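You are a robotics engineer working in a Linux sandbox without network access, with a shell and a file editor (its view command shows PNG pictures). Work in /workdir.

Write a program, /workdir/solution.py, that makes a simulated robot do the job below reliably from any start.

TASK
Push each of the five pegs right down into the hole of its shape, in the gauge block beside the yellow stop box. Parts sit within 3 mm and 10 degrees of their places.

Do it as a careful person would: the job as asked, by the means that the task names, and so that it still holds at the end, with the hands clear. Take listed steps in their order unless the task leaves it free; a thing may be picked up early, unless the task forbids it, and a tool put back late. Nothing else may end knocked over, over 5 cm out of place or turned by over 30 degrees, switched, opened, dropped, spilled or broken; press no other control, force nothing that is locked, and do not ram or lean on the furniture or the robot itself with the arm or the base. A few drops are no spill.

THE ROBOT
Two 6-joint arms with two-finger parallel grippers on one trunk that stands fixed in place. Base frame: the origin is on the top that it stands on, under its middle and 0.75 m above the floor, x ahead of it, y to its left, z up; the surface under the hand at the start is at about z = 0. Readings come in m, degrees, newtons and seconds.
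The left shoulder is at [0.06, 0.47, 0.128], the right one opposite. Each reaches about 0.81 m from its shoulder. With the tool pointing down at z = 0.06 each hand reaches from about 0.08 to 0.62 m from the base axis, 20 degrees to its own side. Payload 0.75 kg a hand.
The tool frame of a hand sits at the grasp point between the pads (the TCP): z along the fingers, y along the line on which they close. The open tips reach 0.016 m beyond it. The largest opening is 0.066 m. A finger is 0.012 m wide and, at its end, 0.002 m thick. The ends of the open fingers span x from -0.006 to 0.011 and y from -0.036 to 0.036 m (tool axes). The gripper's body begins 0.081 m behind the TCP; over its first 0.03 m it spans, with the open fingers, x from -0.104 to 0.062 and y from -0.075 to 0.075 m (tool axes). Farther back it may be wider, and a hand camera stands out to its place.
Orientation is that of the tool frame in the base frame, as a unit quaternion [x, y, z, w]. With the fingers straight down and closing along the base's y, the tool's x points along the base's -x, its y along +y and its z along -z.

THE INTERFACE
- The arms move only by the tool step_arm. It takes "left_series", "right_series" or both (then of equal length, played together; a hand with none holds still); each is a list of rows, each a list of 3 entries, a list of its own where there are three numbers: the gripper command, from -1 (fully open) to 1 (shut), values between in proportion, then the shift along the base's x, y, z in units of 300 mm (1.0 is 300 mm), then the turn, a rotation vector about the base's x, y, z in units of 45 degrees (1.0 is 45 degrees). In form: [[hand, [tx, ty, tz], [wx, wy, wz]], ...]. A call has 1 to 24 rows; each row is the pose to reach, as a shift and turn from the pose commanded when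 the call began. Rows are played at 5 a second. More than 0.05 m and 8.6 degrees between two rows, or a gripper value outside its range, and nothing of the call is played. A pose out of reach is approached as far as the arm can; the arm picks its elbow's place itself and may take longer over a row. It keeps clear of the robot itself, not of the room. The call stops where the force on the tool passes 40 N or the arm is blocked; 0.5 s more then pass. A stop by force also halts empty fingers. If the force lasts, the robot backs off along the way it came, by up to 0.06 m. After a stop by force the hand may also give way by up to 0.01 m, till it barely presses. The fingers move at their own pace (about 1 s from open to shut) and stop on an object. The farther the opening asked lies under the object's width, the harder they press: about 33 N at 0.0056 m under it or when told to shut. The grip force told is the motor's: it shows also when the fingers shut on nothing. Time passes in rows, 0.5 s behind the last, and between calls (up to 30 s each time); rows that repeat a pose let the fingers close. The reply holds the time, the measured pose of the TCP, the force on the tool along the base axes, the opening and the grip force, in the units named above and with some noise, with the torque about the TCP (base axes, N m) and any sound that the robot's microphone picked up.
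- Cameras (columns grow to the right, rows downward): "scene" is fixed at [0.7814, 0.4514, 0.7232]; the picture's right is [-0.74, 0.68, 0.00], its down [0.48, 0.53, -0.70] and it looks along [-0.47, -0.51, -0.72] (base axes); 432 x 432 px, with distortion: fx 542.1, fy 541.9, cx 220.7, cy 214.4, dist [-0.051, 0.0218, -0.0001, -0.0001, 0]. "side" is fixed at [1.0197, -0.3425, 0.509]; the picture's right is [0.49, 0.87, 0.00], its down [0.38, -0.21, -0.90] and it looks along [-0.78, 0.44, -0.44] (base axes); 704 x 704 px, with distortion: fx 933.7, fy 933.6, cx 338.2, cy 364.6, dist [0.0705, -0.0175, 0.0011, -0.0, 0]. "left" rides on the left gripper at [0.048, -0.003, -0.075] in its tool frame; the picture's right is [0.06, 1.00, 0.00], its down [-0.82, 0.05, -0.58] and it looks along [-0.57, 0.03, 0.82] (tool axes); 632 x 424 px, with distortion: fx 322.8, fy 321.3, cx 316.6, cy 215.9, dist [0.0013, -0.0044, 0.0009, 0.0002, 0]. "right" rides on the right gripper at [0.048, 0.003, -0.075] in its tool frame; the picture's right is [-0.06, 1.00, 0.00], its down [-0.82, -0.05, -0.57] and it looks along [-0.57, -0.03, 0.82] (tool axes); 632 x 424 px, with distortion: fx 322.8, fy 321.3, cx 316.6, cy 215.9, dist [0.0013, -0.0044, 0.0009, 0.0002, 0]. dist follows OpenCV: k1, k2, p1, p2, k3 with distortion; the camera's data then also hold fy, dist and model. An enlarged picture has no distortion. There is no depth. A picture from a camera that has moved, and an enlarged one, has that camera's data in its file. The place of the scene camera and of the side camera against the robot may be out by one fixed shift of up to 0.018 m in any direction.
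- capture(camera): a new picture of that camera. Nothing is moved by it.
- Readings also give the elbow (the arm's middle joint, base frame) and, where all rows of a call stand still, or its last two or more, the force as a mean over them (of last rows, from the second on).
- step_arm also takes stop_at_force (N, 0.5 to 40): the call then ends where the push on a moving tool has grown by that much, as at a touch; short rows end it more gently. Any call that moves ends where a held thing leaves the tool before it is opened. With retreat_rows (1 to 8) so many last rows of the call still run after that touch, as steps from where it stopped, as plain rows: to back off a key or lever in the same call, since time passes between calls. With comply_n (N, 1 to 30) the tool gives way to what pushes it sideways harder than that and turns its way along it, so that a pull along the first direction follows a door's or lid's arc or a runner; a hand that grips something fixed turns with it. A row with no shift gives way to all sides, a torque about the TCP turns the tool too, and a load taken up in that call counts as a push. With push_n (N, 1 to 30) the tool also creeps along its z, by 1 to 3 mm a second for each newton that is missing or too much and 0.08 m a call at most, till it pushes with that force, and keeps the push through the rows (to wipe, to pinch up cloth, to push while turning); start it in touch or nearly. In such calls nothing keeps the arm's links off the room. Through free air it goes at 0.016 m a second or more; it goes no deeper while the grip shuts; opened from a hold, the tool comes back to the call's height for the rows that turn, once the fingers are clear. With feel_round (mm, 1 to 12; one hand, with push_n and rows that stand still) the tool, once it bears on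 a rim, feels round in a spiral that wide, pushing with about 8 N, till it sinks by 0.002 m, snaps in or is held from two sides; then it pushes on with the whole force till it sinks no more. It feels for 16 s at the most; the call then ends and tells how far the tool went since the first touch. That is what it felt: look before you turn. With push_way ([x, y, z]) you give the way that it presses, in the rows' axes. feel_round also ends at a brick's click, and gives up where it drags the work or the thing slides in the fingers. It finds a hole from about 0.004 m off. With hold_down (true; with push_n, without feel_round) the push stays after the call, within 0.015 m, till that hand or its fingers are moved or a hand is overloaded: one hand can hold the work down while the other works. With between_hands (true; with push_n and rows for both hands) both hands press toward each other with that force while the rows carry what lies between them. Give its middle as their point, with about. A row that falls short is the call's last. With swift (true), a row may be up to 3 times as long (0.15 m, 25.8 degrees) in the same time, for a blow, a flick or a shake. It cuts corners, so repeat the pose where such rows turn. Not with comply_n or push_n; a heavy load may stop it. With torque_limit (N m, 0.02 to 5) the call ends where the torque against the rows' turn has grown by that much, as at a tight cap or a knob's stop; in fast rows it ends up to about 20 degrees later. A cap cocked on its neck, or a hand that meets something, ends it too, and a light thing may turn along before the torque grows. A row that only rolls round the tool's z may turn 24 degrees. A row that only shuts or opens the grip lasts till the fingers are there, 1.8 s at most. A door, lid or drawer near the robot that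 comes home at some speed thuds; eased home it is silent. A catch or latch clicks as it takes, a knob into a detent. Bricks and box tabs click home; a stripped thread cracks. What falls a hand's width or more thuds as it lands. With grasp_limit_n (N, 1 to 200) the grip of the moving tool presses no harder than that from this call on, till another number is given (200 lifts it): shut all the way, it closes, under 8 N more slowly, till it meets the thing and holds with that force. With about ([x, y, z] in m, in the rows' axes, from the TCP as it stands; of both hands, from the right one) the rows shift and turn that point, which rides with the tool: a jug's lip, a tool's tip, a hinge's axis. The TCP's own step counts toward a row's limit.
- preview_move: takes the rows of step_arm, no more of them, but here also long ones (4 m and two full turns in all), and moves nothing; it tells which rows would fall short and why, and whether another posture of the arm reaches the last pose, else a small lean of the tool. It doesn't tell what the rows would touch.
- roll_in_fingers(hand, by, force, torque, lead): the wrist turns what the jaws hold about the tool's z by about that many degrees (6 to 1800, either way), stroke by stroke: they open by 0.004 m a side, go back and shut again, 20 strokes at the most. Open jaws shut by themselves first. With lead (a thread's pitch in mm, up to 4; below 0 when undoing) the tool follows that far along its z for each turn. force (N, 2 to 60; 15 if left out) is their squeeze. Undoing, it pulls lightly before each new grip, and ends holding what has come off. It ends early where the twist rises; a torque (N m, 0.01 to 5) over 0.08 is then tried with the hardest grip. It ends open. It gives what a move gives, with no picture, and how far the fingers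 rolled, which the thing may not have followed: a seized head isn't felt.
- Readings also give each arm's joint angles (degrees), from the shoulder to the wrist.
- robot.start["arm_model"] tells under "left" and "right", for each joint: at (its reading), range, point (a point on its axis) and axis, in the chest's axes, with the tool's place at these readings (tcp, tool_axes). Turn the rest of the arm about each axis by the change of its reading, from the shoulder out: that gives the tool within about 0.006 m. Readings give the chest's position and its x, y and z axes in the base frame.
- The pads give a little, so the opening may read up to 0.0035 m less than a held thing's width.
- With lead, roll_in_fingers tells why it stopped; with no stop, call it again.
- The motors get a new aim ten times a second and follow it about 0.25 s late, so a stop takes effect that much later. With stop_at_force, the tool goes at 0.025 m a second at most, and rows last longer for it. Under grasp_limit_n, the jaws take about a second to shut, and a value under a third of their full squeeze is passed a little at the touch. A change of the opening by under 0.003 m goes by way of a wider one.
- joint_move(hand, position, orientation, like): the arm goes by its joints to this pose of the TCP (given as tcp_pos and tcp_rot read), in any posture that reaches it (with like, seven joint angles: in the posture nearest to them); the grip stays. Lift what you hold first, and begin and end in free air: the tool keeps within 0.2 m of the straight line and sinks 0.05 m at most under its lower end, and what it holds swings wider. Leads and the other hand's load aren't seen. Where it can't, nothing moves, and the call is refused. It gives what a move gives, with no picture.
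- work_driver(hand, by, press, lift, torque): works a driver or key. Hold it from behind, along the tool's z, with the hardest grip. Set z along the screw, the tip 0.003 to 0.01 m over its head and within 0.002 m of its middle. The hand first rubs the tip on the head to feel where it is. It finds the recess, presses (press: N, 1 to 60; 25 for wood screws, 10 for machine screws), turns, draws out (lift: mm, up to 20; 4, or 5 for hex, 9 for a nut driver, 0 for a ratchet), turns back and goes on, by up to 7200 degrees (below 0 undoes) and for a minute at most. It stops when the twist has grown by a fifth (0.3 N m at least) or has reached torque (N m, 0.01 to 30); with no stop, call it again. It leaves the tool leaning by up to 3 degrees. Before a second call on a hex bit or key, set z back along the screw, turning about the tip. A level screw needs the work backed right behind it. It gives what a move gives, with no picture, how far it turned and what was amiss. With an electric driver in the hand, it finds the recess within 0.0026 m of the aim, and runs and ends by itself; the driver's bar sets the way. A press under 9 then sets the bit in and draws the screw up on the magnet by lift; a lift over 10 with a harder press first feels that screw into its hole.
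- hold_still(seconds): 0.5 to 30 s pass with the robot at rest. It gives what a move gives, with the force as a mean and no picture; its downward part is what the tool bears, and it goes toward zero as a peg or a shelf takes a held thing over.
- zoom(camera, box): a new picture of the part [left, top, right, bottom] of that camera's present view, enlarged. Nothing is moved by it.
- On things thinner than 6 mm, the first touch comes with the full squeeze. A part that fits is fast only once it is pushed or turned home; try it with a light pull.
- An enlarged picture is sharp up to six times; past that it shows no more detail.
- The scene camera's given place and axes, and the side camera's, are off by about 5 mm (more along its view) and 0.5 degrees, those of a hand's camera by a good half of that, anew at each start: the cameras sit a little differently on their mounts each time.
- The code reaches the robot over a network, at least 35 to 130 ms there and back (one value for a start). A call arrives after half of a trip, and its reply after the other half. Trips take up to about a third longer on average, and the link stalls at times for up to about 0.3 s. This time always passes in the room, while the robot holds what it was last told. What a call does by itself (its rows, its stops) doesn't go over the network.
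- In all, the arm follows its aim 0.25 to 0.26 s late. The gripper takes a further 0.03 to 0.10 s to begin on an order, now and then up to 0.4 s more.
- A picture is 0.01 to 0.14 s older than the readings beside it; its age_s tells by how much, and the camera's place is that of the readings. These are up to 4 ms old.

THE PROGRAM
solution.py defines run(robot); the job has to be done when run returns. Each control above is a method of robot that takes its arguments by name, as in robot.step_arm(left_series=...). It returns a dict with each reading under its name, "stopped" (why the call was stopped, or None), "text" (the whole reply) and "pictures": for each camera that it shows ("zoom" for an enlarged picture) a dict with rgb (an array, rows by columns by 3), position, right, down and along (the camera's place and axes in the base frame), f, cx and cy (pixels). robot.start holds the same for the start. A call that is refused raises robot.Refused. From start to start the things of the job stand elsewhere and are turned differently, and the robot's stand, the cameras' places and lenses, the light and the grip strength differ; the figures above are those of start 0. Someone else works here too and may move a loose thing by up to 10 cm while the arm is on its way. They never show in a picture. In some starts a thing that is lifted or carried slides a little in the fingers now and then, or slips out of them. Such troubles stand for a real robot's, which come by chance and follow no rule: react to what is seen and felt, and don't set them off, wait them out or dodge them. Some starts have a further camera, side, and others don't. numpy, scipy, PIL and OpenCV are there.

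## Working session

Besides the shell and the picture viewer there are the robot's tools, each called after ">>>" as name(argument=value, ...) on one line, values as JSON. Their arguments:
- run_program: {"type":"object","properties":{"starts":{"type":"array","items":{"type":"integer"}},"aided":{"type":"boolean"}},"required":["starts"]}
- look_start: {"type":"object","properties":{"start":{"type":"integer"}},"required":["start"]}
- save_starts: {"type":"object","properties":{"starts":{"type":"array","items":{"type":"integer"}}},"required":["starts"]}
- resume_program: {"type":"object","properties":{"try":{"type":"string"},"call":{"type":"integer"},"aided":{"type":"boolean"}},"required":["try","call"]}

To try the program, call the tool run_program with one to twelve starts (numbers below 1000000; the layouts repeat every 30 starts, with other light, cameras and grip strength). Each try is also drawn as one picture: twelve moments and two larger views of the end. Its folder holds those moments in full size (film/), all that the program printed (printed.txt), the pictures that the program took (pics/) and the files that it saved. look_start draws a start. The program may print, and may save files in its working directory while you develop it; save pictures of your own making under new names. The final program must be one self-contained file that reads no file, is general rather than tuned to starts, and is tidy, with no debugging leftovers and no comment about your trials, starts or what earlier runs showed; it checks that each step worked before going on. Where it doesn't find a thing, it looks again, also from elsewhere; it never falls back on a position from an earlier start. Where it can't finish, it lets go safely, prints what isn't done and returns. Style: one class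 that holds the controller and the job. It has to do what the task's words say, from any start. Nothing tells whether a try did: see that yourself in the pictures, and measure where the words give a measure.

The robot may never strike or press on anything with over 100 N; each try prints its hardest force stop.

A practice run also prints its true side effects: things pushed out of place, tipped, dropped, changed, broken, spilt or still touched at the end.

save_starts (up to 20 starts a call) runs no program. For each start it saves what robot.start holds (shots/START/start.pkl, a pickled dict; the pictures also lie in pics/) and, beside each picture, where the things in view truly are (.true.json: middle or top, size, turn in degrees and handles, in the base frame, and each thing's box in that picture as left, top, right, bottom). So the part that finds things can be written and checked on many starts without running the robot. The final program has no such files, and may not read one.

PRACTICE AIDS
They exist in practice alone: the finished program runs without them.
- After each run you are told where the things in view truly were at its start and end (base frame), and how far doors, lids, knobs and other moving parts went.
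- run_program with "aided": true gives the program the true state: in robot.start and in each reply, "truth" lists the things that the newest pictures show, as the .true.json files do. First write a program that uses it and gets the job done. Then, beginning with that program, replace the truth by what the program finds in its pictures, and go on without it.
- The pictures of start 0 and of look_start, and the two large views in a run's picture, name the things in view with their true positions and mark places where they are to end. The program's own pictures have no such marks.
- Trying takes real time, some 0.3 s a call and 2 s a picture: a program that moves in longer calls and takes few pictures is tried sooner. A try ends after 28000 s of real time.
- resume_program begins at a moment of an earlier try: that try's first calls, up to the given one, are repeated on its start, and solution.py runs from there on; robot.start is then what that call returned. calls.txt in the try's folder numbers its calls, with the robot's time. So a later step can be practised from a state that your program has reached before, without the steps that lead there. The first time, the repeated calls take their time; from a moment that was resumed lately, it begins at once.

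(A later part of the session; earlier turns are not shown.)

```bash
cd /workdir && cat src/vision.py src/parts.py; cat src/hook.py
```

```text
# ---------------------------------------------------------------- vision
# A body is a Record with a frame and a shape; a view is a Record with a frame and a picture.

def camera_frame(picture):
    axes = np.array([picture["right"], picture["down"], picture["along"]]).T
    return pose(picture["position"], Rotation.from_matrix(axes).as_matrix())


def make_view(picture, frame):
    image = cv2.GaussianBlur(np.asarray(picture["rgb"], np.float32) / 255, (0, 0), 0.9)
    grain = np.percentile(norm(np.diff(image, axis=1)), 40)
    return Record(image=image, f=picture["f"], centre=np.array([picture["cx"], picture["cy"]]),
                  frame=frame, faint=max(4 * grain, 0.012))


def project(view, points):
    local = carry(inv(view.frame), points)
    return view.centre + view.f * local[..., :2] / np.maximum(local[..., 2:], 1e-3)


def cast(view, pixels, z):
    """Where the rays through these pixels meet a level plane."""
    flat = (np.asarray(pixels, float) - view.centre) / view.f
    rays = np.concatenate([flat, np.ones_like(flat[..., :1])], -1) @ view.frame[:3, :3].T
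    return view.frame[:3, 3] + rays * (z - view.frame[2, 3]) / np.minimum(rays[..., 2:], -1e-3)


def in_picture(view, pixels, border=0):
    return np.all((pixels > border) & (pixels < np.array(view.image.shape[1::-1]) - 1 - border), axis=-1)


def sample(image, pixels):
    return cv2.remap(image, np.asarray(pixels, np.float32), None, cv2.INTER_LINEAR, borderMode=cv2.BORDER_REPLICATE)


def hidden(eye, points, bodies, margin):
    """Which points have one of the bodies, grown by the margin, between them and the eye."""
    out = np.zeros(len(points), bool)
    for body in bodies:
        local, faces = inv(body.frame), body.shape.faces
        start = carry(local, eye)
        slope = (carry(local, points) - start) @ faces[:, :3].T + 1e-12
        reach = (margin - faces[:, 3] - faces[:, :3] @ start) / slope
        enter = np.where(slope < 0, reach, 0).max(1)
        out |= enter < np.where(slope > 0, reach, 1).min(1).clip(max=1)
    return out


def visible_edges(view, shape, frame, blockers=(), border=3):
    """The edge points that face the camera, with their outward normals in the picture."""
    edges = shape.edges @ frame[:3, :3].T
    points, eye = edges[:, 0] + frame[:3, 3], view.frame[:3, 3]
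    facing = np.einsum("nk,njk->nj", unit(eye - points), edges[:, 2:4]) > 0.02
    crease = (edges[:, 2] * edges[:, 3]).sum(1)
    outline = facing[:, 0] != facing[:, 1]
    pixels = project(view, points)
    keep = (outline | facing[:, 0] & ((crease < 0.8) | (crease > 0.999))) & in_picture(view, pixels, border)
    keep[keep] = ~hidden(eye, points[keep], blockers, 1 * MM)
    edges, points, pixels, outline = edges[keep], points[keep], pixels[keep], outline[keep]
    along = project(view, points + edges[:, 1] * MM) - pixels
    normals = unit(along) @ [[0, -1], [1, 0]]
    normals *= np.where((normals * (pixels - project(view, edges[:, 4] + frame[:3, 3]))).sum(1) < 0, -1, 1)[:, None]
    weights = np.minimum(1, 1.5 * norm(along) * norm(points - eye) / (view.f * MM)) * np.where(outline, 1, 0.6)
    return Record(points=points, pixels=pixels, normals=normals, outline=outline, weights=weights)


def edge_offsets(view, seen, width):
    """For each edge point: how far along its normal the picture has an edge, and how surely."""
    steps = np.arange(-int(2.5 * width) - 3, int(2.5 * width) + 4)
    line = seen.pixels[:, None] + steps[:, None] * seen.normals[:, None]
    aside = (seen.normals @ [[0, -1], [1, 0]])[:, None] * 1.5
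    left, middle, right = (sample(view.image, line + k * aside) for k in (-1, 0, 1))
    profile = (left + middle + right) / 3
    slope = norm(profile[:, 2:] - profile[:, :-2]) / 2
    clean = np.maximum(slope - norm(left - right)[:, 1:-1] / 3, 0)[:, 1:-1]
    before, here, after = slope[:, :-2], slope[:, 1:-1], slope[:, 2:]
    offsets = steps[2:-2] + 0.5 * (after - before) / np.maximum(2 * here - before - after, 1e-6)
    chance = ((here > before) & (here >= after)) * clean / (clean + view.faint) * np.exp(-0.5 * (offsets / width) ** 2)
    total = chance.sum(1)
    return (chance * offsets).sum(1) / np.maximum(total, 1e-9), total / (total + 0.25)


def fit(sights, free, widths=(6, 5, 4, 3, 3, 2.2, 2.2, 1.6, 1.6, 1.2, 1.2, 1.2)):
    """Move views and bodies until model edges lie on picture edges.

    sights: (view, body, blockers); free: (view or body, its six standard deviations).
    """
    place = {id(thing): slice(6 * k, 6 * k + 6) for k, (thing, _) in enumerate(free)}
    priors = [thing.frame for thing, _ in free]
    stiffness = 1 / np.concatenate([deviation for _, deviation in free]) ** 2
    for width in widths:
        normal = np.diag(stiffness)
        pull = stiffness * np.concatenate([gap(prior, thing.frame) for prior, (thing, _) in zip(priors, free)])
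        for view, body, blockers in sights:
            seen = visible_edges(view, body.shape, body.frame, blockers)
            if len(seen.points) == 0:
                continue
            offsets, trust = edge_offsets(view, seen, width)
            local = carry(inv(view.frame), seen.points)
            across = np.c_[seen.normals, -(seen.normals * local[:, :2]).sum(1) / local[:, 2]]
            across = view.f / local[:, 2:] * across @ view.frame[:3, :3].T
            rows = np.zeros((len(local), len(stiffness)))
            for thing, sign in ((body, 1), (view, -1)):
                if id(thing) in place:
                    rows[:, place[id(thing)]] = sign * np.c_[across, np.cross(seen.points - thing.frame[:3, 3], across)]
            weights = trust * seen.weights / (2 + width) ** 2
            normal += rows.T @ (weights[:, None] * rows)
            pull += rows.T @ (weights * offsets)
        step = np.linalg.solve(normal, pull)
        for thing, _ in free:
            thing.frame = nudged(thing.frame, step[place[id(thing)]])


def tint(image, colour):
    """How much each pixel looks like a peg of this colour; with no colour, how dark it is."""
    if colour is None:
        return -np.log(image.mean(2) + 0.03) / 1.2
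    hue, saturation, _ = cv2.split(cv2.cvtColor(image, cv2.COLOR_RGB2HSV))
    off = np.abs(wrap(hue - colour.hue, 360)) / colour.spread
    return np.clip(2 - off, 0, 1) * np.clip((saturation - colour.pale) / 0.15, 0, 1)


def match(view, body, blockers=()):
    """How well a body lies in a view: the share of its edges found, and its contrast in colour."""
    seen = visible_edges(view, body.shape, body.frame, blockers)
    if seen.outline.sum() < 12:
        return Record(edges=0, contrast=0, score=0, count=0)
    edges = np.average(edge_offsets(view, seen, 1.0)[1], weights=seen.weights) / 0.8
    step = seen.normals * (2.5 * MM * view.f / norm(seen.points - view.frame[:3, 3]))[:, None]
    inside, outside = tint(sample(view.image, np.array([seen.pixels - step, seen.pixels + step])), body.colour)
    contrast = np.average((inside - outside).clip(-1, 1), weights=seen.weights * seen.outline)
    return Record(edges=edges, contrast=contrast, score=edges + contrast / 2, count=seen.weights.sum())


def search(view, body, frames, reach, blockers, grain, keep, level):
    """Slide each guessed pose of a body across the picture; return the best poses."""
    eye = view.frame[:3, 3]
    pixel = np.median(norm(np.asarray(frames)[:, :3, 3] - eye)) / view.f
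    scale = min(1.0, pixel / grain)
    span = max(2, round(reach * scale / pixel))
    image = cv2.resize(cv2.GaussianBlur(view.image, (0, 0), 0.4 / scale), None, fx=scale, fy=scale)
    dx, dy = (cv2.Sobel(image, -1, *order, scale=1 / 8) for order in ((1, 0), (0, 1)))
    cue = cv2.GaussianBlur(tint(image, body.colour), (0, 0), 0.8)
    grid = np.stack(np.meshgrid(np.arange(image.shape[1]), np.arange(image.shape[0])), -1)
    layers = []
    for cos, sin in ring(1, np.arange(16) * 22.5).astype(np.float32):
        clean = np.maximum(norm(dx * cos + dy * sin) - norm(dy * cos - dx * sin), 0)
        edge = cv2.GaussianBlur(clean / (clean + 0.03), (0, 0), 0.7)
        step = 2.5 * np.array([cos, sin])
        layers += [edge, edge + (sample(cue, grid - step) - sample(cue, grid + step)).clip(-1, 1)]
    layers = np.pad(np.array(layers), ((0, 0), (2 * span,) * 2, (2 * span,) * 2), constant_values=0.1)
    windows = np.lib.stride_tricks.sliding_window_view(layers, (2 * span + 1,) * 2, (1, 2))
    found = []
    for frame in frames:
        seen = visible_edges(view, body.shape, frame, blockers, border=(1 - span) / scale)
        if len(seen.points) < 20:
            continue
        way = np.round(np.arctan2(seen.normals[:, 1], seen.normals[:, 0]) / (22.5 * DEG)).astype(int) % 16
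        u, v = (np.round((seen.pixels + 0.5) * scale - 0.5).astype(int) + span).T
        u, v = u.clip(0, windows.shape[2] - 1), v.clip(0, windows.shape[1] - 1)
        scores = np.tensordot(np.float32(seen.weights / (seen.weights.sum() + 10)),
                              windows[2 * way + seen.outline, v, u], 1)
        middle = seen.points.mean(0)
        for _ in range(min(keep, 2)):
            row, column = np.unravel_index(scores.argmax(), scores.shape)
            slide = view.frame[:3, :2] @ [column - span, row - span] * ((middle - eye) @ view.frame[:3, 2])
            slide /= scale * view.f
            if level:
                ray = middle + slide - eye
                slide -= ray * slide[2] / min(ray[2], -0.01)
            found.append((scores[row, column], shifted(frame, slide)))
            scores[max(row - 4, 0):row + 5, max(column - 4, 0):column + 5] = -1
    return [frame for _, frame in sorted(found, key=lambda item: -item[0])[:keep]]


def locate(view, body, guesses, reach, freedom, blockers=(), grain=0.8 * MM, keep=3):
    """Search for a body and fit the best candidates; return the best match, with its frame."""
    best = Record(edges=0, contrast=0, score=0, count=0, frame=body.frame)
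    for frame in search(view, body, guesses, reach, blockers, grain, keep, level=freedom[2] < freedom[0]):
        trial = Record(shape=body.shape, colour=body.colour, frame=frame)
        fit([(view, trial, blockers)], [(trial, freedom)])
        found = match(view, trial, blockers)
        if found.score > best.score:
            best = Record(**vars(found), frame=trial.frame)
    return best


# ---------------------------------------------------------------- the parts

PEG_LENGTH, PEG_BEVEL, CHAMFER, PLAY = 55 * MM, 0.9 * MM, 0.95 * MM, 0.35 * MM
PLATE_TOP, BLOCK_TOP, HOLE_DEPTH = 32 * MM, 56 * MM, 18 * MM
END_FOR_END = pose([0, 0, PEG_LENGTH], turn(0, np.pi))
ENTERED, SEATED = 4 * MM, HOLE_DEPTH - 1.5 * MM


def peg_kind(outline, symmetry, colour, place, twist, closings):
    """closings: the lines along which the fingers may close (degrees), each with its cost."""
    return Record(outline=outline * MM, symmetry=symmetry, shape=peg_shape(outline * MM, PEG_LENGTH, PEG_BEVEL),
                  colour=Record(**dict(zip(("hue", "spread", "pale"), colour))), closings=closings,
                  hole=pose([place * MM, 0, 0], turn(2, twist * DEG)))


KINDS = {
    "triangular": peg_kind(ring(16.4, [0, 120, 240]), 3, (2, 8, 0.35), -88, -20,
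                           {0: 0, 60: 0, 120: 0, 30: 7, 90: 7, 150: 7}),
    "square": peg_kind(ring(200 ** 0.5, [45, 135, 225, 315]), 4, (222, 20, 0.15), -44, 35,
                       {0: 0, 90: 0, 45: 4, 135: 4}),
    "hexagonal": peg_kind(ring(13.5, np.arange(6) * 60), 6, (120, 35, 0.15), 0, -10,
                          {30: 0, 90: 0, 150: 0, 0: 4, 60: 4, 120: 4}),
    "half-round": peg_kind(ring(13.9, np.linspace(-115.5, 115.5, 11)) - [3.9, 0], 1, (292, 34, 0.15), 44, 70,
                           {0: 0, 90: 1, 72: 3, 108: 3}),
    "flat": peg_kind(cut_rectangle(28, 12, 3), 2, (22, 5, 0.52), 88, 125, {90: 0, 0: 1, 20: 8, 160: 8}),
}
BLOCK = block_shape(cut_rectangle(229, 54.6, 3.7) * MM, BLOCK_TOP - PLATE_TOP,
                    [carry(kind.hole, at_height(widened(kind.outline, PLAY), 0))[:, :2] for kind in KINDS.values()],
                    CHAMFER)
RACK_TOP, POCKET_DEPTH = 14 * MM, 10 * MM
RACK = slab(cut_rectangle(260, 50, 4) * MM, 0, RACK_TOP)
RACK.edges = bar_edges(RACK, 4 * MM)

# The plate is found by its two near handles; its origin lies between them.
HANDLES = [slab((cut_rectangle(26, 130, 5) + [0, y]) * MM, 36 * MM, 68 * MM) for y in (-226, 226)]
HANDLE_MARKS = Record(edges=np.vstack([bar_edges(handle, 4 * MM) for handle in HANDLES]))
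HANDLE_COLOUR = Record(hue=14, spread=5, pale=0.6)
PLATE = box((-14, 466), (-398, 398), (22, 32))
PLATE_FITTINGS = [box((-13, 13), (y - 67, y + 67), (22, 72)) for y in (-226, 226)]
STOP_BOX = box((15, 125), (160, 295), (0, 132))
POLE = slab(ring(55, np.arange(8) * 45) * MM, 0, 0.8)


def is_lying(frame):
    return frame[2, 2] < np.cos(30 * DEG)


def middle_of(frame):
    return carry(frame, UP * PEG_LENGTH / 2)


def lying_poses(kind, point, headings, slopes=(0,)):
    """The ways in which a peg can lie, flat or propped up, with its middle over a point of the ground."""
    poses = []
    for normal, slope in product(side_normals(kind.outline)[:len(kind.outline) // kind.symmetry], slopes):
        on_face = pose(UP * (kind.outline @ normal).max(), turn(1, np.pi / 2) @ turn(2, -heading_of(normal)))
        propped = pose([-PEG_LENGTH / 2 * np.cos(slope * DEG), 0, 0], turn(1, -slope * DEG))
        poses.append(spun(pose(point), headings) @ propped @ on_face)
    return np.vstack(poses)


# ---------------------------------------------------------------- the gripper, in tool axes

FULL_OPENING, FULL_SQUEEZE, LIGHT_SQUEEZE = 66 * MM, 200, 8
FINGERS = [hull(MM * np.array([[x, side * y, z] for xs, thick, z in (((-1, 10), 2, 14.8), ((-18, 27), 16, -55),
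                                                                    ((-18, 27), 26, -81))
                               for x in xs for y in (0, thick)])) for side in (-1, 1)]
HAND_BODY = [box((-28, 28), (-75, 75), (-81, -112)), box((28, 66), (-14, 14), (-72, -102)),
             box((-104, -28), (-28, 28), (-95, -160)), box((-32, 32), (-32, 32), (-112, -235))]
FINGER_SKINS = [skin(finger, 5 * MM) for finger in FINGERS]
HAND_SKIN = np.vstack([skin(part, 10 * MM) for part in HAND_BODY])


def opened(width):
    return min(width + 16 * MM, FULL_OPENING)


def approach(tool):
    """The pose from which a hand closes in on a grasp."""
    return shifted(backed(tool, 55 * MM), UP * 15 * MM)


def finger_points(tool, opening):
    return carry(tool, np.vstack([points + [0, side * opening / 2, 0] for side, points in zip((-1, 1), FINGER_SKINS)]))


def hand_points(tool, opening):
    return np.vstack([finger_points(tool, opening), carry(tool, HAND_SKIN)])


def hand_bodies(tool, opening):
    fingers = [Record(shape=finger, frame=tool @ pose([0, side * opening / 2, 0]))
               for side, finger in zip((-1, 1), FINGERS)]
    return fingers + [Record(shape=part, frame=tool) for part in HAND_BODY]


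def finger_marks(opening):
    """The outlines of both fingertips as the hand's own camera sees them."""
    edges = []
    for side in (-1, 1):
        start, end, inside = (np.array([[x, side * (opening / MM / 2 + y), z] for x, y, z in rows]) * MM for rows in (
            [(9.55, 0, 14.8), (-0.3, 0, 14.8), (9.55, 2, 14.8)], [(-0.3, 0, 14.8), (-8.2, 0, -30), (19, 7.5, -20)],
            [(4, 0, 0)]))
        edges.append(edge_points(start, end, -UP, UP, inside[0]))
    return Record(shape=Record(edges=np.vstack(edges)), colour=None, frame=np.eye(4))


def crowding(obstacles, tool, opening, skimming=False):
    """A cost for how near a hand comes to other things at a pose and on its way there; it may skim the ground."""
    rooms = [clearance(hand_points(backed(tool, back), opening), obstacles) + back / 20
             for back in np.array([0, 8, 20, 45] if skimming else [0, 20, 45]) * MM]
    lacking = (0.3 if skimming else 2.5) - min(rooms) / MM
    return max(0, 2.5 - min(rooms[-3:]) / (4 * MM)) ** 2 + (lacking > 0) * (30 + 5 * lacking ** 2)


def grasp_table(rows):
    """Grasps as tool poses in the peg's frame, each with its width, its tilt and a cost for a poor seat."""
    return Record(**dict(zip(("frames", "widths", "tilts", "flaws"), map(np.array, zip(*rows)))))


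def side_grasps(kind):
    """Ways to hold a peg by its sides, near its top."""
    rows = []
    for (line, cost), flip, tilt in product(kind.closings.items(), (0, 180), range(-65, 81, 5)):
        across = kind.outline @ ring(1, [line])[0]
        ends = [kind.outline[np.abs(across - end) < 0.3 * MM].mean(0) for end in (across.min(), across.max())]
        rot = tool_rot((line + flip - 90) * DEG, tilt * DEG)
        pinch = np.array([3, 0, np.interp(tilt, (40, 60), (5, 9))]) * MM
        frame = pose(np.r_[np.mean(ends, 0), PEG_LENGTH - 11 * MM] - rot @ pinch, rot)
        rows.append((frame, np.ptp(across), tilt * DEG, cost))
    return grasp_table(rows)


def end_grasps():
    """Ways to hold a peg by its two end faces."""
    rots = [tool_rot(heading * DEG, np.pi / 2) @ turn(2, roll * DEG)
            for heading, roll in product(range(0, 360, 10), (-90, 90))]
    return grasp_table((pose(UP * PEG_LENGTH / 2 - rot @ [4.5 * MM, 0, 9 * MM], rot), PEG_LENGTH, np.pi / 2, 0)
                       for rot in rots)


def meeting_pose(side):
    """Where the left (1) or right (-1) hand holds out a peg for the other, its fingers one above the other."""
    return spun(pose([0.3, 0, 0.14], tool_rot(-side * np.pi / 2, 70 * DEG)), -side * 90)


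# ---- development only
import pickle, time, traceback
np.set_printoptions(precision=1, suppress=True, linewidth=220)
def fmt(g): return np.r_[g[:3]/MM, g[3:]/DEG]
def say(*a): print(*a, file=open('dev.txt', 'a'))
LOG = Record(n=0, clock=0, pics=0, last=None, fits=[], moves=[])
_match, _locate, _fit = match, locate, fit
def dump(view, body, blockers, tag):
    LOG.fits.append(dict(n=view.n, tag=tag, view=view.frame, f=view.f, centre=view.centre, frame=body.frame, name=name_of(body),
                         blockers=[(b.frame, b.shape.faces) for b in blockers]))
def name_of(body):
    for n, k in KINDS.items():
        if body.shape is k.shape: return n
    return {id(BLOCK): 'block', id(RACK): 'rack', id(HANDLE_MARKS): 'handles'}.get(id(body.shape), 'fingers')
def locate(view, body, guesses, reach, freedom, blockers=(), *a, **k):
    t = time.process_time(); f = _locate(view, body, guesses, reach, freedom, blockers, *a, **k)
    if f.frame is not None:
        ref = body.frame if body.frame is not None else np.eye(4)
        say('    loc', view.n, name_of(body)[:5], 'e%.2f c%.2f n%d' % (f.edges, f.contrast, f.count), fmt(gap(f.frame, ref)), '%.1fs' % (time.process_time()-t))
        dump(view, Record(shape=body.shape, frame=f.frame), blockers, 'loc')
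    return f
def fit(sights, free, *a, **k):
    _fit(sights, free, *a, **k)
    if len(sights) > 1:
        say('    joint', ' | '.join('%d %s e%.2f n%d' % (v.n, name_of(b)[:3], m.edges, m.count) for v, b, bl in sights for m in [match(v, b, bl)]))
        for s in sights: dump(*s, 'joint')
class Spy:
    def __init__(s, robot): s.r = robot; s.start = robot.start; s.Refused = robot.Refused
    def __getattr__(s, n):
        def call(**k):
            LOG.n += 1; r = getattr(s.r, n)(**k)
            if 'clock' in r:
                LOG.clock = r['clock']; LOG.last = r
                odd = [l for l in r['text'].splitlines() if not l.startswith(('clock', 'left_', 'right_', 'chest', 'stops so far', 'left joints', 'right joints'))]
                if odd or r['stopped']: say('  !!', LOG.n, n, r['stopped'], odd)
            return r
        return call
class DevJob(PegJob):
    def snap(s, *a, **k):
        v = super().snap(*a, **k); v.n = LOG.n; return v
    def move(s, arm, postures, **k):
        q0 = arm.q; super().move(arm, postures, **k)
        LOG.moves.append((arm.name, q0, arm.q, arm.aim, arm.way.copy(), postures[-1], bool(arm.peg), k, arm.synced, LOG.last[arm.name + '_force']))
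        say('   mv', LOG.n, arm.name[0], 'miss', fmt(gap(forward(arm.shoulder, arm.q)[0], forward(arm.shoulder, postures[-1])[0])), 'q', (arm.q/DEG).round(), 'w%.1f' % (arm.width/MM), k or '')
    def sight_hole(s, arm, hole, watcher):
        super().sight_hole(arm, hole, watcher)
        say('  TIP', fmt(gap(arm.peg.frame, hole)), 'held', fmt(gap(arm.held, LOG.held)))
    def plan(s, peg, *a, **k):
        t = time.process_time(); m = super().plan(peg, *a, **k)
        if m is None: say(' PLAN', peg.name, 'none'); return m
        say(' PLAN', peg.name, m.arm.name, 'direct' if m.to_hole else 'staged', 'cost %.1f tilt %.0f w %.0f' % (m.cost, np.degrees(np.arctan2(-m.grasp[2, 0], -m.grasp[2, 2])), m.width/MM), (m.goal[:3, 3]/MM).round(), '%.1fs' % (time.process_time()-t))
        LOG.held = inv(m.grasp); return m
    def take(s, peg, m, *a):
        if m: say(' TAKE', LOG.n, peg.name, m.arm.name, 'cost %.1f w %.0f' % (m.cost, m.width/MM), 'lean %.0f' % np.degrees(np.arccos(m.start[2, 2])), 'tool z', (m.start @ m.grasp)[:3, 2].round(2).tolist(), (middle_of(m.start)/MM).round())
        try: super().take(peg, m, *a)
        finally:
            if m: say(' GRIP', LOG.n, 'w %.1f' % (m.arm.width/MM))
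    def find_peg(s, peg):
        super().find_peg(peg); say(' FOUND', LOG.n, peg.name, None if peg.frame is None else ((peg.frame[:3, 3]/MM).round(), round(np.degrees(np.arccos(min(1, peg.frame[2, 2]))))))
    def sight_seat(s, arm, peg):
        ok = super().sight_seat(arm, peg); say(' SEAT', LOG.n, peg.name, arm.name, ok, '%.1f' % (peg.depth/MM)); return ok
def traced(name):
    def f(s, *a, **k):
        say(' >', name, LOG.n, LOG.clock, *[getattr(x, 'name', '') for x in a if isinstance(x, Record)])
        try: return getattr(PegJob, name)(s, *a, **k)
        except RuntimeError as e:
            if not getattr(e, 'told', 0): say(' TROUBLE', LOG.n, e); e.told = 1
            raise
    setattr(DevJob, name, f)
for _n in ('calibrate', 'survey', 'fetch', 'insert', 'stand', 'let_go', 'push_home', 'coax', 'deliver', 'retreat', 'inspect', 'drag', 'hand_over', 'put_down'):
    if hasattr(PegJob, _n): traced(_n)
MODE = ''
class DropJob(DevJob):
    """drops every peg once on its way to the hole"""
    def insert(s, arm, hole):
        peg = arm.peg
        if not hasattr(s, 'rng'): s.rng = np.random.default_rng(int(abs(s.robot.start['left_tcp_pos'][0]) * 1e4))
        if not getattr(peg, 'dropped', 0) and not is_lying(peg.home):
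            peg.dropped = 1
            a, b = arm.q, s.posture(arm, shifted(hole, UP * 45 * MM) @ inv(arm.held))
            q = s.raised(arm, a + (b - a) * s.rng.uniform(0.05, 0.9), 0.13)
            q[4] += s.rng.uniform(-15, 15) * DEG
            s.travel(arm, q)
            say(' DROP', LOG.n, peg.name, (s.tool(arm)[:3, 3]/MM).round())
            s.grip(arm, FULL_OPENING); s.grip(arm, 0); s.check_load(arm)
        return super().insert(arm, hole)
class LyingJob(DevJob):
    def next_peg(s):
        for p in s.pegs[1:]: p.failures = 99
        return super().next_peg()
def run(robot):
    job = {'': DevJob, 'drop': DropJob, 'lying': LyingJob}[MODE](Spy(robot))
    try: job.run()
    except Exception: print(traceback.format_exc()[-700:]); say(traceback.format_exc())
    print('depths', [round(float(p.depth/MM), 1) for p in job.pegs], 'calls', LOG.n, 'clock', LOG.clock)
    pickle.dump(LOG.moves, open('moves.pkl', 'wb'))
    pickle.dump(LOG.fits, open('fits.pkl', 'wb'))
```

```bash
cd /workdir && ls runs | tail -15; d=runs/016_start627; grep -v "^    loc\|^   mv" $d/dev.txt | cut -c1-170 | sed -n 1,140p
```

```text
015_start284
015_start315
015_start347
016_start378
016_start409
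016_start441
016_start472
016_start503
016_start534
016_start565
016_start596
016_start627
016_start658
016_start680
016_start697
 > survey 2 4.5
 > calibrate 4 4.5 scene
 > calibrate 5 4.5 side
 > calibrate 7 4.5 left
 > calibrate 10 25.1 right
 FOUND 17 triangular (array([ 219., -211.,   -0.]), 0)
 FOUND 19 square (array([259.,  -9.,   0.]), 0)
 FOUND 21 hexagonal (array([ 259., -215.,   -0.]), 0)
 FOUND 23 half-round (array([240.,  43.,  -0.]), 0)
 FOUND 25 flat (array([ 320., -118.,    4.]), 0)
 > fetch 25 39.6 flat
 PLAN flat left direct cost 0.2 tilt 25 w 12 [561. 171.  44.] 0.1s
 TAKE 25 flat left cost 0.2 w 12 lean 0 tool z [-0.0, -0.43, -0.91] [ 320. -118.   32.]
 GRIP 39 w 11.0
 > deliver 41 66.5 left
 PLAN flat left direct cost 0.0 tilt 25 w 11 [561. 171.  44.] 0.0s
 > insert 42 66.5 left
    joint 46 blo e0.76 n74 | 47 blo e0.88 n226 | 46 fla e0.87 n99 | 47 fla e0.80 n122
    joint 46 blo e0.68 n67 | 47 blo e0.88 n226 | 46 fla e0.33 n116 | 47 fla e0.77 n122
    joint 46 blo e0.76 n74 | 47 blo e0.89 n226 | 46 fla e0.86 n107 | 47 fla e0.80 n122
  TIP [ 0.7 -1.5 44.4  0.1 -0.4  1.6] held [-0.3  0.2  0.6 -0.3 -0.8 -0.4]
    joint 49 blo e0.78 n96 | 50 blo e0.89 n218 | 49 fla e0.88 n98 | 50 fla e0.84 n129
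    joint 49 blo e0.79 n98 | 50 blo e0.89 n218 | 49 fla e0.87 n98 | 50 fla e0.84 n129
    joint 49 blo e0.78 n98 | 50 blo e0.89 n218 | 49 fla e0.88 n100 | 50 fla e0.85 n129
  TIP [-0.6 -0.8 15.4 -0.4  0.1 -0.2] held [-0.3  0.1  0.5 -0.2 -0.7 -0.1]
    joint 53 blo e0.78 n98 | 54 blo e0.91 n189 | 53 fla e0.85 n98 | 54 fla e0.86 n128
    joint 53 blo e0.77 n99 | 54 blo e0.91 n189 | 53 fla e0.85 n98 | 54 fla e0.86 n129
    joint 53 blo e0.76 n99 | 54 blo e0.91 n189 | 53 fla e0.86 n98 | 54 fla e0.87 n128
  TIP [-0.3 -0.1  4.9 -0.4  0.2 -0.9] held [-0.3  0.1  0.7 -0.3 -0.5 -0. ]
    joint 56 blo e0.79 n107 | 57 blo e0.91 n178 | 56 fla e0.87 n72 | 57 fla e0.78 n81
    joint 56 blo e0.79 n107 | 57 blo e0.91 n178 | 56 fla e0.75 n76 | 57 fla e0.81 n80
    joint 56 blo e0.79 n108 | 57 blo e0.91 n178 | 56 fla e0.88 n80 | 57 fla e0.80 n88
  TIP [ 0.2 -0.1 -8.3 -0.6  0.4 -0.4] held [-0.5  0.3  0.7 -0.5 -0.8 -0.5]
 > push_home 57 92.7 left right
    joint 59 blo e0.78 n128 | 60 blo e0.90 n192 | 59 fla e0.86 n56 | 60 fla e0.77 n62
    joint 59 blo e0.78 n127 | 60 blo e0.90 n192 | 59 fla e0.86 n56 | 60 fla e0.77 n61
    joint 59 blo e0.78 n127 | 60 blo e0.90 n192 | 59 fla e0.85 n62 | 60 fla e0.77 n61
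  TIP [  0.5  -0.1 -18.7   0.4  -0.3   0.4] held [ 0.3  0.3  0.1 -0.5  0.3  0.1]
 > let_go 60 98.3 left
 > survey 64 109.3
 FOUND 70 triangular (array([ 219., -211.,   -0.]), 0)
 FOUND 71 square (array([258.,  -9.,   0.]), 0)
 FOUND 72 hexagonal (array([ 259., -215.,   -0.]), 0)
 FOUND 73 half-round (array([240.,  43.,  -0.]), 0)
 SEAT 74 flat scene True 17.3
 > fetch 74 119.7 half-round
 PLAN half-round left direct cost 0.5 tilt 15 w 20 [529. 140.  44.] 0.1s
 TAKE 74 half-round left cost 0.5 w 20 lean 0 tool z [0.23, 0.12, -0.97] [240.  43.  27.]
 GRIP 83 w 18.7
 > deliver 85 142.2 left
 PLAN half-round left direct cost 0.2 tilt 15 w 19 [529. 140.  44.] 0.0s
 > insert 86 142.2 left
  !! 87 step_arm stopped in row 10 (left hand): the held thing left the tool; the commanded pose is now the measured one ['heard: thud', 'stopped in row 10 (left hand): t
 TROUBLE 87 the left arm was stopped: stopped in row 10 (left hand): the held thing left the tool; the commanded pose is now the measured one
 > retreat 87 145.9 right
 > retreat 87 145.9 left
 > survey 88 147.1
 FOUND 94 triangular (array([ 219., -211.,   -0.]), 0)
 FOUND 97 square (array([237., -37.,  10.]), 89)
 FOUND 98 hexagonal (array([ 259., -215.,   -0.]), 0)
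 FOUND 101 half-round (array([261.,  -5.,  10.]), 88)
 SEAT 102 flat scene True 17.3
 > fetch 102 154.7 half-round
 > inspect 102 154.7 half-round
 PLAN half-round right staged cost 6.7 tilt 65 w 28 [230. 110.   0.] 8.5s
 TAKE 105 half-round right cost 6.7 w 28 lean 91 tool z [-0.13, 0.42, -0.9] [252.  21.  10.]
 GRIP 115 w 26.8
 > deliver 117 204.9 right
 PLAN half-round right staged cost 4.5 tilt 66 w 27 [230. 110.   0.] 7.7s
 > stand 118 204.9 right
 > let_go 127 230.0 right
 > survey 131 236.9
 FOUND 136 triangular (array([ 219., -211.,   -0.]), 0)
 FOUND 137 square (array([237., -37.,  10.]), 89)
 FOUND 138 hexagonal (array([ 259., -215.,   -0.]), 0)
 FOUND 139 half-round (array([233., 112.,  -0.]), 0)
 SEAT 140 flat scene True 17.4
 > fetch 140 244.3 half-round
 PLAN half-round left direct cost 0.6 tilt 15 w 20 [529. 140.  44.] 0.1s
 TAKE 140 half-round left cost 0.6 w 20 lean 0 tool z [-0.23, -0.12, -0.97] [233. 112.  27.]
 GRIP 151 w 19.1
 > deliver 153 269.8 left
 PLAN half-round left direct cost 0.2 tilt 15 w 19 [529. 140.  44.] 0.0s
 > insert 154 269.8 left
    joint 158 blo e0.68 n92 | 159 blo e0.87 n223 | 158 hal e0.91 n89 | 159 hal e0.90 n105
    joint 158 blo e0.67 n92 | 159 blo e0.87 n223 | 158 hal e0.91 n89 | 159 hal e0.91 n105
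    joint 158 blo e0.71 n95 | 159 blo e0.87 n223 | 158 hal e0.91 n84 | 159 hal e0.92 n107
  TIP [ 1.8  2.9 40.6  0.6  0.5  0. ] held [ 0.7  0.3  1.5 -0.5 -0.   0.3]
    joint 163 blo e0.73 n87 | 164 blo e0.86 n222 | 163 hal e0.90 n83 | 164 hal e0.94 n109
    joint 163 blo e0.74 n87 | 164 blo e0.86 n222 | 163 hal e0.89 n84 | 164 hal e0.95 n109
    joint 163 blo e0.75 n88 | 164 blo e0.86 n222 | 163 hal e0.89 n85 | 164 hal e0.94 n107
  TIP [ 0.2 -1.5 15.5  0.1 -0.2 -0.6] held [ 0.7  0.3  1.2 -0.4 -0.2  0.7]
    joint 168 blo e0.75 n76 | 169 blo e0.86 n193 | 168 hal e0.87 n92 | 169 hal e0.91 n99
    joint 168 blo e0.74 n77 | 169 blo e0.86 n193 | 168 hal e0.86 n85 | 169 hal e0.91 n99
    joint 168 blo e0.76 n78 | 169 blo e0.86 n193 | 168 hal e0.86 n84 | 169 hal e0.92 n100
  TIP [ 0.1 -0.2  3.2  0.5 -0.3  0.4] held [ 0.8  0.3  1.3 -0.4  0.   0.1]
    joint 171 blo e0.84 n58 | 172 blo e0.85 n152 | 171 hal e0.84 n73 | 172 hal e0.89 n63
    joint 171 blo e0.83 n61 | 172 blo e0.84 n156 | 171 hal e0.79 n84 | 172 hal e0.90 n64
    joint 171 blo e0.83 n61 | 172 blo e0.86 n157 | 171 hal e0.85 n65 | 172 hal e0.90 n65
  TIP [-0.2 -0.6 -3.8 -0.7  0.3 -0.7] held [ 1.5  0.1  0.7 -0.2  0.4  0.8]
 > coax 172 301.8 left
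    joint 174 blo e0.82 n60 | 175 blo e0.86 n159 | 174 hal e0.84 n70 | 175 hal e0.91 n58
    joint 174 blo e0.81 n61 | 175 blo e0.86 n160 | 174 hal e0.82 n70 | 175 hal e0.90 n58
    joint 174 blo e0.82 n61 | 175 blo e0.86 n160 | 174 hal e0.80 n70 | 175 hal e0.90 n62
  TIP [-0.8 -1.2 -8.4 -0.7  1.   0.1] held [ 1.9 -0.2  0.4  0.3  0.7  0.7]
 > push_home 175 308.5 left right
    joint 177 blo e0.87 n65 | 178 blo e0.84 n171 | 177 hal e0.84 n62 | 178 hal e0.87 n45
    joint 177 blo e0.86 n68 | 178 blo e0.84 n173 | 177 hal e0.85 n62 | 178 hal e0.87 n45
    joint 177 blo e0.89 n64 | 178 blo e0.84 n171 | 177 hal e0.85 n67 | 178 hal e0.86 n51
  TIP [ -0.7  -0.7 -17.8   0.3  -0.6   0.1] held [ 1.7  0.   0.5 -0.2  0.6  0.9]
 > let_go 178 313.4 left
 > survey 182 323.4
 FOUND 187 triangular (array([ 219., -211.,   -0.]), 0)
 FOUND 188 square (array([237., -37.,  10.]), 89)
 FOUND 189 hexagonal (array([ 259., -215.,   -0.]), 0)
 SEAT 190 half-round scene True 18.6
 SEAT 191 flat scene True 18.4
 > fetch 191 333.1 hexagonal
 PLAN hexagonal right direct cost 4.5 tilt 60 w 23 [497. 109.  44.] 0.2s
 TAKE 191 hexagonal right cost 4.5 w 23 lean 0 tool z [-0.5, 0.71, -0.5] [ 259. -215.   27.]
 GRIP 203 w 22.4
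 > deliver 205 360.3 right
 PLAN hexagonal right direct cost 0.3 tilt 60 w 22 [497. 109.  44.] 0.0s
 > insert 206 360.3 right
    joint 210 blo e0.00 n0 | 211 blo e0.86 n315 | 210 hex e0.91 n103 | 211 hex e0.83 n99
  TIP [ 1.8 -2.8 34.9 -0.9  2.3 -0.1] held [ 0.5  0.  -0.2 -0.3  0.8 -0.1]
    joint 217 blo e0.43 n24 | 218 blo e0.91 n205 | 217 hex e0.87 n76 | 218 hex e0.65 n65
    joint 217 blo e0.59 n66 | 218 blo e0.90 n222 | 217 hex e0.45 n95 | 218 hex e0.75 n98
    joint 217 blo e0.83 n43 | 218 blo e0.90 n257 | 217 hex e0.89 n103 | 218 hex e0.85 n97
  TIP [-0.9 -1.6  5.7 -0.7  0.1  0.8] held [ 0.4  0.2 -0.1 -0.7  0.7 -0.3]
    joint 222 blo e0.89 n39 | 223 blo e0.91 n213 | 222 hex e0.89 n104 | 223 hex e0.83 n92
    joint 222 blo e0.89 n39 | 223 blo e0.91 n213 | 222 hex e0.89 n104 | 223 hex e0.83 n93
    joint 222 blo e0.89 n39 | 223 blo e0.91 n227 | 222 hex e0.89 n103 | 223 hex e0.82 n97
  TIP [-0.3  0.9  4.5  0.   0.6 -0.2] held [ 0.5  0.2 -0.4 -0.4  1.2  0.1]
    joint 230 blo e0.92 n49 | 231 blo e0.91 n174 | 230 hex e0.88 n77 | 231 hex e0.82 n72
    joint 230 blo e0.92 n50 | 231 blo e0.91 n174 | 230 hex e0.87 n76 | 231 hex e0.82 n72
    joint 230 blo e0.92 n49 | 231 blo e0.90 n183 | 230 hex e0.88 n76 | 231 hex e0.81 n72
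  TIP [ 0.3  0.2 -2.4  0.2 -0.8 -0.2] held [ 2.1  0.2  0.6 -0.1  0.6  0.1]
 > coax 231 399.3 right
    joint 233 blo e0.92 n50 | 234 blo e0.85 n170 | 233 hex e0.86 n69 | 234 hex e0.81 n54
```

```bash
cd /workdir && d=runs/016_start627; grep -v "^    loc\|^   mv\|^    joint\|FOUND" $d/dev.txt | cut -c1-170 | sed -n '/hexagonal right direct cost 0.3/,$p' | tail -60; echo ======; d=runs/016_start680; grep -v "^    loc\|^   mv\|^    joint\|FOUND\| > " $d/dev.txt | cut -c1-150 | grep -n "PLAN\|TROUBLE\|SEAT" | head -60
```

```text
 PLAN hexagonal right direct cost 0.3 tilt 60 w 22 [497. 109.  44.] 0.0s
 > insert 206 360.3 right
  TIP [ 1.8 -2.8 34.9 -0.9  2.3 -0.1] held [ 0.5  0.  -0.2 -0.3  0.8 -0.1]
  TIP [-0.9 -1.6  5.7 -0.7  0.1  0.8] held [ 0.4  0.2 -0.1 -0.7  0.7 -0.3]
  TIP [-0.3  0.9  4.5  0.   0.6 -0.2] held [ 0.5  0.2 -0.4 -0.4  1.2  0.1]
  TIP [ 0.3  0.2 -2.4  0.2 -0.8 -0.2] held [ 2.1  0.2  0.6 -0.1  0.6  0.1]
 > coax 231 399.3 right
  TIP [ 0.4  0.  -8.3  0.4 -0.3 -0.1] held [ 2.1  0.2  1.  -0.1  0.1  0.4]
 > push_home 234 406.3 right left
  TIP [  0.2  -0.1 -18.4   0.1  -0.3  -0. ] held [2.2 0.1 0.8 0.2 0.1 0.3]
 > let_go 237 411.5 right
 > survey 241 421.0
 SEAT 249 hexagonal scene True 18.4
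 SEAT 250 half-round scene True 17.0
 SEAT 251 flat scene True 17.8
 > fetch 251 432.2 triangular
 PLAN triangular right direct cost 0.7 tilt 30 w 25 [434.  48.  44.] 0.1s
 TAKE 251 triangular right cost 0.7 w 25 lean 0 tool z [0.02, 0.49, -0.87] [ 219. -210.   27.]
 GRIP 261 w 23.3
 > deliver 263 455.8 right
 PLAN triangular right direct cost 0.0 tilt 30 w 23 [434.  48.  44.] 0.0s
 > insert 264 455.8 right
  TIP [ 2.  -2.3 39.4 -0.3  0.2 -0.3] held [ 0.3 -0.1 -0.1  0.2  0.1 -0.1]
  TIP [-0.4 -2.4  9.5 -1.   0.9 -0.6] held [ 0.4 -0.2 -0.2  0.3  0.5  0. ]
  TIP [ 0.5 -0.9  2.7 -0.6 -0.3 -0.1] held [ 0.4 -0.2 -0.3  0.4  0.4 -0.1]
  TIP [ 0.2 -0.  -9.   0.2  0.5 -0.1] held [ 0.8 -0.3 -0.9  0.6  0.1 -0. ]
 > push_home 288 491.3 right left
  TIP [  0.2  -0.4 -18.4  -1.7   1.   -0.6] held [ 2.4 -0.5 -2.4  1.   2.5  0.1]
 > let_go 291 496.4 right
 > survey 295 507.0
 SEAT 301 triangular scene True 17.5
 SEAT 303 hexagonal scene True 18.1
 SEAT 304 half-round scene True 16.6
 SEAT 305 flat scene True 17.7
 > fetch 305 517.3 square
 > inspect 305 517.3 square
 PLAN square left direct cost 5.4 tilt -60 w 20 [466.  79.  44.] 0.7s
 TAKE 308 square left cost 5.4 w 20 lean 91 tool z [0.18, -0.49, -0.85] [246. -63.  11.]
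 GRIP 320 w 19.2
 > deliver 322 555.6 left
 PLAN square left direct cost 3.7 tilt -60 w 19 [466.  79.  44.] 0.0s
 > insert 323 555.6 left
  TIP [-0.6  0.7 41.1 -0.1  1.1 -0.3] held [-0.1 -0.1 -0.1 -0.  -0.2  0.1]
  TIP [ 0.1 -1.5 14.4 -0.3 -0.1 -0. ] held [-0.3 -0.1 -0.   0.2 -0.3  0. ]
  TIP [-0.4  1.9  2.7  0.4  0.1  0.5] held [-0.4 -0.7 -1.7  0.7 -1.5  0.5]
  TIP [ 0.9 -0.6 -1.5 -0.1 -0.8 -0. ] held [-0.3 -0.6 -1.5  0.8 -1.2  0.4]
 > coax 343 588.0 left
  TIP [-0.3  0.8 -4.9  0.2  1.2  0.8] held [-0.6 -0.8 -1.9  1.4 -2.   0.4]
 > push_home 346 594.8 left right
  TIP [ -0.3   1.1 -18.4   0.2   0.1   0.1] held [-0.4 -1.  -2.2  1.7 -2.4  0.5]
 > let_go 349 599.8 left
 > survey 353 609.1
 SEAT 359 triangular scene True 15.0
 SEAT 360 triangular side False 15.0
 SEAT 362 triangular left True 15.1
 SEAT 366 triangular right True 18.8
 SEAT 369 square scene True 17.5
 SEAT 370 hexagonal scene True 17.6
 SEAT 371 half-round scene True 18.3
 SEAT 372 flat scene True 17.9
======
1: PLAN flat left staged cost 15.2 tilt 15 w 12 [200. 110.   0.] 11.2s
4: PLAN flat left staged cost 15.5 tilt 15 w 11 [200. 110.   0.] 10.9s
5: PLAN flat left direct cost 13.5 tilt 60 w 28 [666.  36.  44.] 0.1s
8: PLAN flat left direct cost 10.0 tilt 60 w 27 [666.  36.  44.] 0.0s
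15: SEAT 113 flat scene True 18.0
16: PLAN half-round right staged cost 5.0 tilt 5 w 20 [ 200. -220.    0.] 9.2s
19: PLAN half-round right staged cost 4.3 tilt 5 w 19 [ 200. -220.    0.] 8.2s
21: TROUBLE 130 the right arm was stopped: stopped in row 1 (right hand): the held thing left the tool; the commanded pose is now the measured one
22: SEAT 143 flat scene True 18.0
23: PLAN half-round right staged cost 4.9 tilt 10 w 20 [ 200. -220.    0.] 9.4s
26: PLAN half-round right staged cost 4.4 tilt 10 w 19 [ 200. -220.    0.] 8.7s
27: SEAT 177 flat scene True 17.9
28: PLAN half-round left direct cost 2.3 tilt 50 w 20 [630.  62.  44.] 0.1s
31: PLAN half-round left direct cost 0.2 tilt 50 w 19 [630.  62.  44.] 0.0s
43: TROUBLE 241 the half-round peg does not go right down
44: PLAN half-round left direct cost 8.8 tilt 65 w 19 [630.  62.  44.] 0.0s
56: SEAT 307 half-round scene True 17.7
57: SEAT 308 flat scene True 18.2
58: PLAN hexagonal left direct cost 0.7 tilt 35 w 23 [594.  87.  44.] 0.2s
61: TROUBLE 320 the hexagonal peg slipped out of the fingers
63: TROUBLE 321 the left arm was stopped: stopped in row 1 (left hand): the held thing left the tool; the commanded pose is now the measured one
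64: SEAT 332 half-round scene True 18.8
65: SEAT 333 flat scene True 18.1
66: PLAN hexagonal left direct cost 4.7 tilt 35 w 27 [594.  87.  44.] 0.2s
69: PLAN hexagonal left direct cost 4.1 tilt 35 w 26 [594.  87.  44.] 0.0s
75: SEAT 383 hexagonal scene True 15.7
76: SEAT 384 hexagonal side True 18.0
77: SEAT 385 half-round scene True 17.9
78: SEAT 386 flat scene True 17.1
79: PLAN square left direct cost 0.3 tilt 25 w 20 [558. 113.  44.] 0.1s
82: PLAN square left direct cost 0.1 tilt 25 w 19 [558. 113.  44.] 0.0s
88: SEAT 434 square scene True 17.8
89: SEAT 435 hexagonal scene True 18.3
90: SEAT 436 half-round scene True 18.8
91: SEAT 437 flat scene True 17.1
92: PLAN triangular left direct cost 0.0 tilt 15 w 25 [522. 138.  44.] 0.2s
95: PLAN triangular left direct cost 0.0 tilt 15 w 23 [522. 138.  44.] 0.0s
101: SEAT 487 triangular scene True 15.0
102: SEAT 488 triangular side True 18.0
103: SEAT 489 square scene True 18.9
104: SEAT 490 hexagonal scene True 18.3
105: SEAT 491 half-round scene True 18.7
106: SEAT 492 flat scene True 17.0
```

```bash
cd /workdir && cat off.py t13.py show.py; ls runs/016_start627 | head -20; cat runs/016_start627/printed.txt
```

```text
import pickle,sys,time
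exec(open('/workdir/final.py').read())
np.set_printoptions(precision=1,suppress=True,linewidth=200)
def fake(layout):
    return Record(start=pickle.load(open(f'/workdir/shots/{layout}/start.pkl','rb')),Refused=ValueError)
def job_from(run,layout,upto):
    j=PegJob(fake(layout));F=[f for f in pickle.load(open(f'/workdir/runs/{run}/fits.pkl','rb')) if f['n']<=upto]
    b=[f for f in F if f['name']=='block'][1]['frame'];j.block.frame=pose([*b[:2,3],BLOCK_TOP],turn(2,yaw_of(b)))
    j.plate.frame=[f for f in F if f['name']=='handles'][-1]['frame'];j.rack.frame=[f for f in F if f['name']=='rack'][-1]['frame']
    n0=[f for f in F if f['name']=='rack'][-1]['n']
    for p in j.pegs:
        c=[f for f in F if f['name']==p.name and f['n']>n0]
        p.frame=c[0]['frame'] if c else None
    j.overview=make_view(j.pictures['scene'],j.fixed[0].frame)
    for a in j.arms:a.q=a.rest
    return j
def tell(m): return None if m is None else (m.arm.name,round(float(m.cost),1),'tilt',round(np.degrees(np.arctan2(-m.grasp[2,0],-m.grasp[2,2]))),'w',round(m.width/MM),(m.goal[:3,3]/MM).round(),round(yaw_of(m.goal)/DEG))
from off import *
from rect import truth
import dev
def setup(l):
    j=PegJob(fake(l));T=truth(l)
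    j.block.frame=dev.blockbody(T).frame
    v=make_view(j.pictures['scene'],j.fixed[0].frame);j.overview=v
    h=Record(shape=HANDLE_MARKS,colour=HANDLE_COLOUR,frame=None)
    s=T['yellow stop box'];R=turn(2,(s['yaw']+90)*DEG);j.plate.frame=pose(np.r_[s['centre'][:2],0]-R@[0.07,0.226,0],R)
    r=T.get('peg rack');j.rack.frame=r and pose([*r['centre'][:2],0],turn(2,r['yaw']*DEG))
    for p in j.pegs:
        p.frame=dev.pegbody(T,p.name).frame if p.name+' peg' in T else None
    for a in j.arms:a.q=a.rest
    return j
if __name__=='__main__':
  for l in map(int,sys.argv[1:]):
    j=setup(l);out=[]
    if l==28:j.pegs[0].frame=shifted([f for f in pickle.load(open('runs/009_start58/fits.pkl','rb')) if f['name']=='triangular'][1]['frame'],UP*1.2*MM)
    for p in j.pegs:
        if p.frame is None:p.failures=99
    while p:=j.next_peg():
        m=j.plan_pickup(p)
        if m is None or is_lying(p.frame): out.append(p.name[:3]+':NONE');p.failures=99;continue
        d=m.to_hole
        def room(q):return min(clearance(j.arm_points(m.arm,q),[Record(shape=POLE,frame=np.eye(4))]) for q in (q,j.raised(m.arm,q,.13)))
        r=room(j.posture(m.arm,approach(m.start@m.grasp)))
        if r<.03: out.append('POLE%.0f'%(r/MM))
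        t=tell(m);q=j.posture(m.arm,m.goal@m.grasp)
        if m.cost>4 or not d:out.append('%s:%s%s c%.0f t%d w%d'%(p.name[:3],t[0][0],'D' if d else 'S',t[1],t[3],t[5])+(' bend%.0f'%(q[2]/DEG) if d else ' @%d,%d'%tuple(t[6][:2])))
        p.frame=m.goal
        if d:p.frame=shifted(m.goal,-UP*6*MM);p.depth=18*MM
        else:
            p.moves+=1
            if p.moves>3:p.failures=99
    print(l,' | '.join(out),flush=True)
"""show.py RUN cols w n1 n2 ... : zoom pictures of these calls with the last fits drawn"""
import sys
from dev import *
def pics(run):
    calls=[int(l.split()[0]) for l in open(run+'/calls.txt') if l.split()[-1]=='zoom' or ' zoom' in l]
    files=sorted(glob.glob(run+'/pics/*_zoom.png'),key=lambda f:int(f.split('/')[-1].split('_')[0]))
    assert len(calls)==len(files),(len(calls),len(files))
    return dict(zip(calls,files))
SH={'block':BLOCK,'rack':RACK,'handles':HANDLE_MARKS,**{n:k.shape for n,k in KINDS.items()}}
def getview(P,f):
    return make_view(dict(rgb=cv2.imread(P[f['n']])[...,::-1],f=f['f'],cx=f['centre'][0],cy=f['centre'][1]),f['view'])
def blk(f): return [Record(frame=a,shape=Record(faces=b)) for a,b in f['blockers']]
def shown(run,n,k=2,plain=False):
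    P=pics(run);F=[f for f in pickle.load(open(run+'/fits.pkl','rb')) if f['n']==n and f['name'] in SH]
    if not F or plain: return cv2.resize(cv2.imread(P[n]),None,fx=k,fy=k,interpolation=cv2.INTER_CUBIC)
    last={f['name']:f for f in F};v=getview(P,F[-1])
    return draw(v,[(Record(shape=SH[n_],frame=v.frame@inv(f['view'])@f['frame']),[Record(frame=v.frame@inv(f['view'])@b.frame,shape=b.shape) for b in blk(f)]) for n_,f in last.items()],k)
if __name__=='__main__':
    run=glob.glob('runs/'+sys.argv[1]+'*')[0] if not sys.argv[1].startswith('runs') else sys.argv[1]
    mont([shown(run,abs(int(n)),plain=int(n)<0) for n in sys.argv[4:]],int(sys.argv[2]),int(sys.argv[3]))
calls.txt
dev.txt
film
film.png
fits.pkl
moves.pkl
pics
printed.txt
solution.py
Trouble: the left arm was stopped: stopped in row 10 (left hand): the held thing left the tool; the commanded pose is now the measured one
All five pegs are right down.
depths [18.8, 17.5, 17.6, 18.3, 17.9] calls 372 clock 650.0
```

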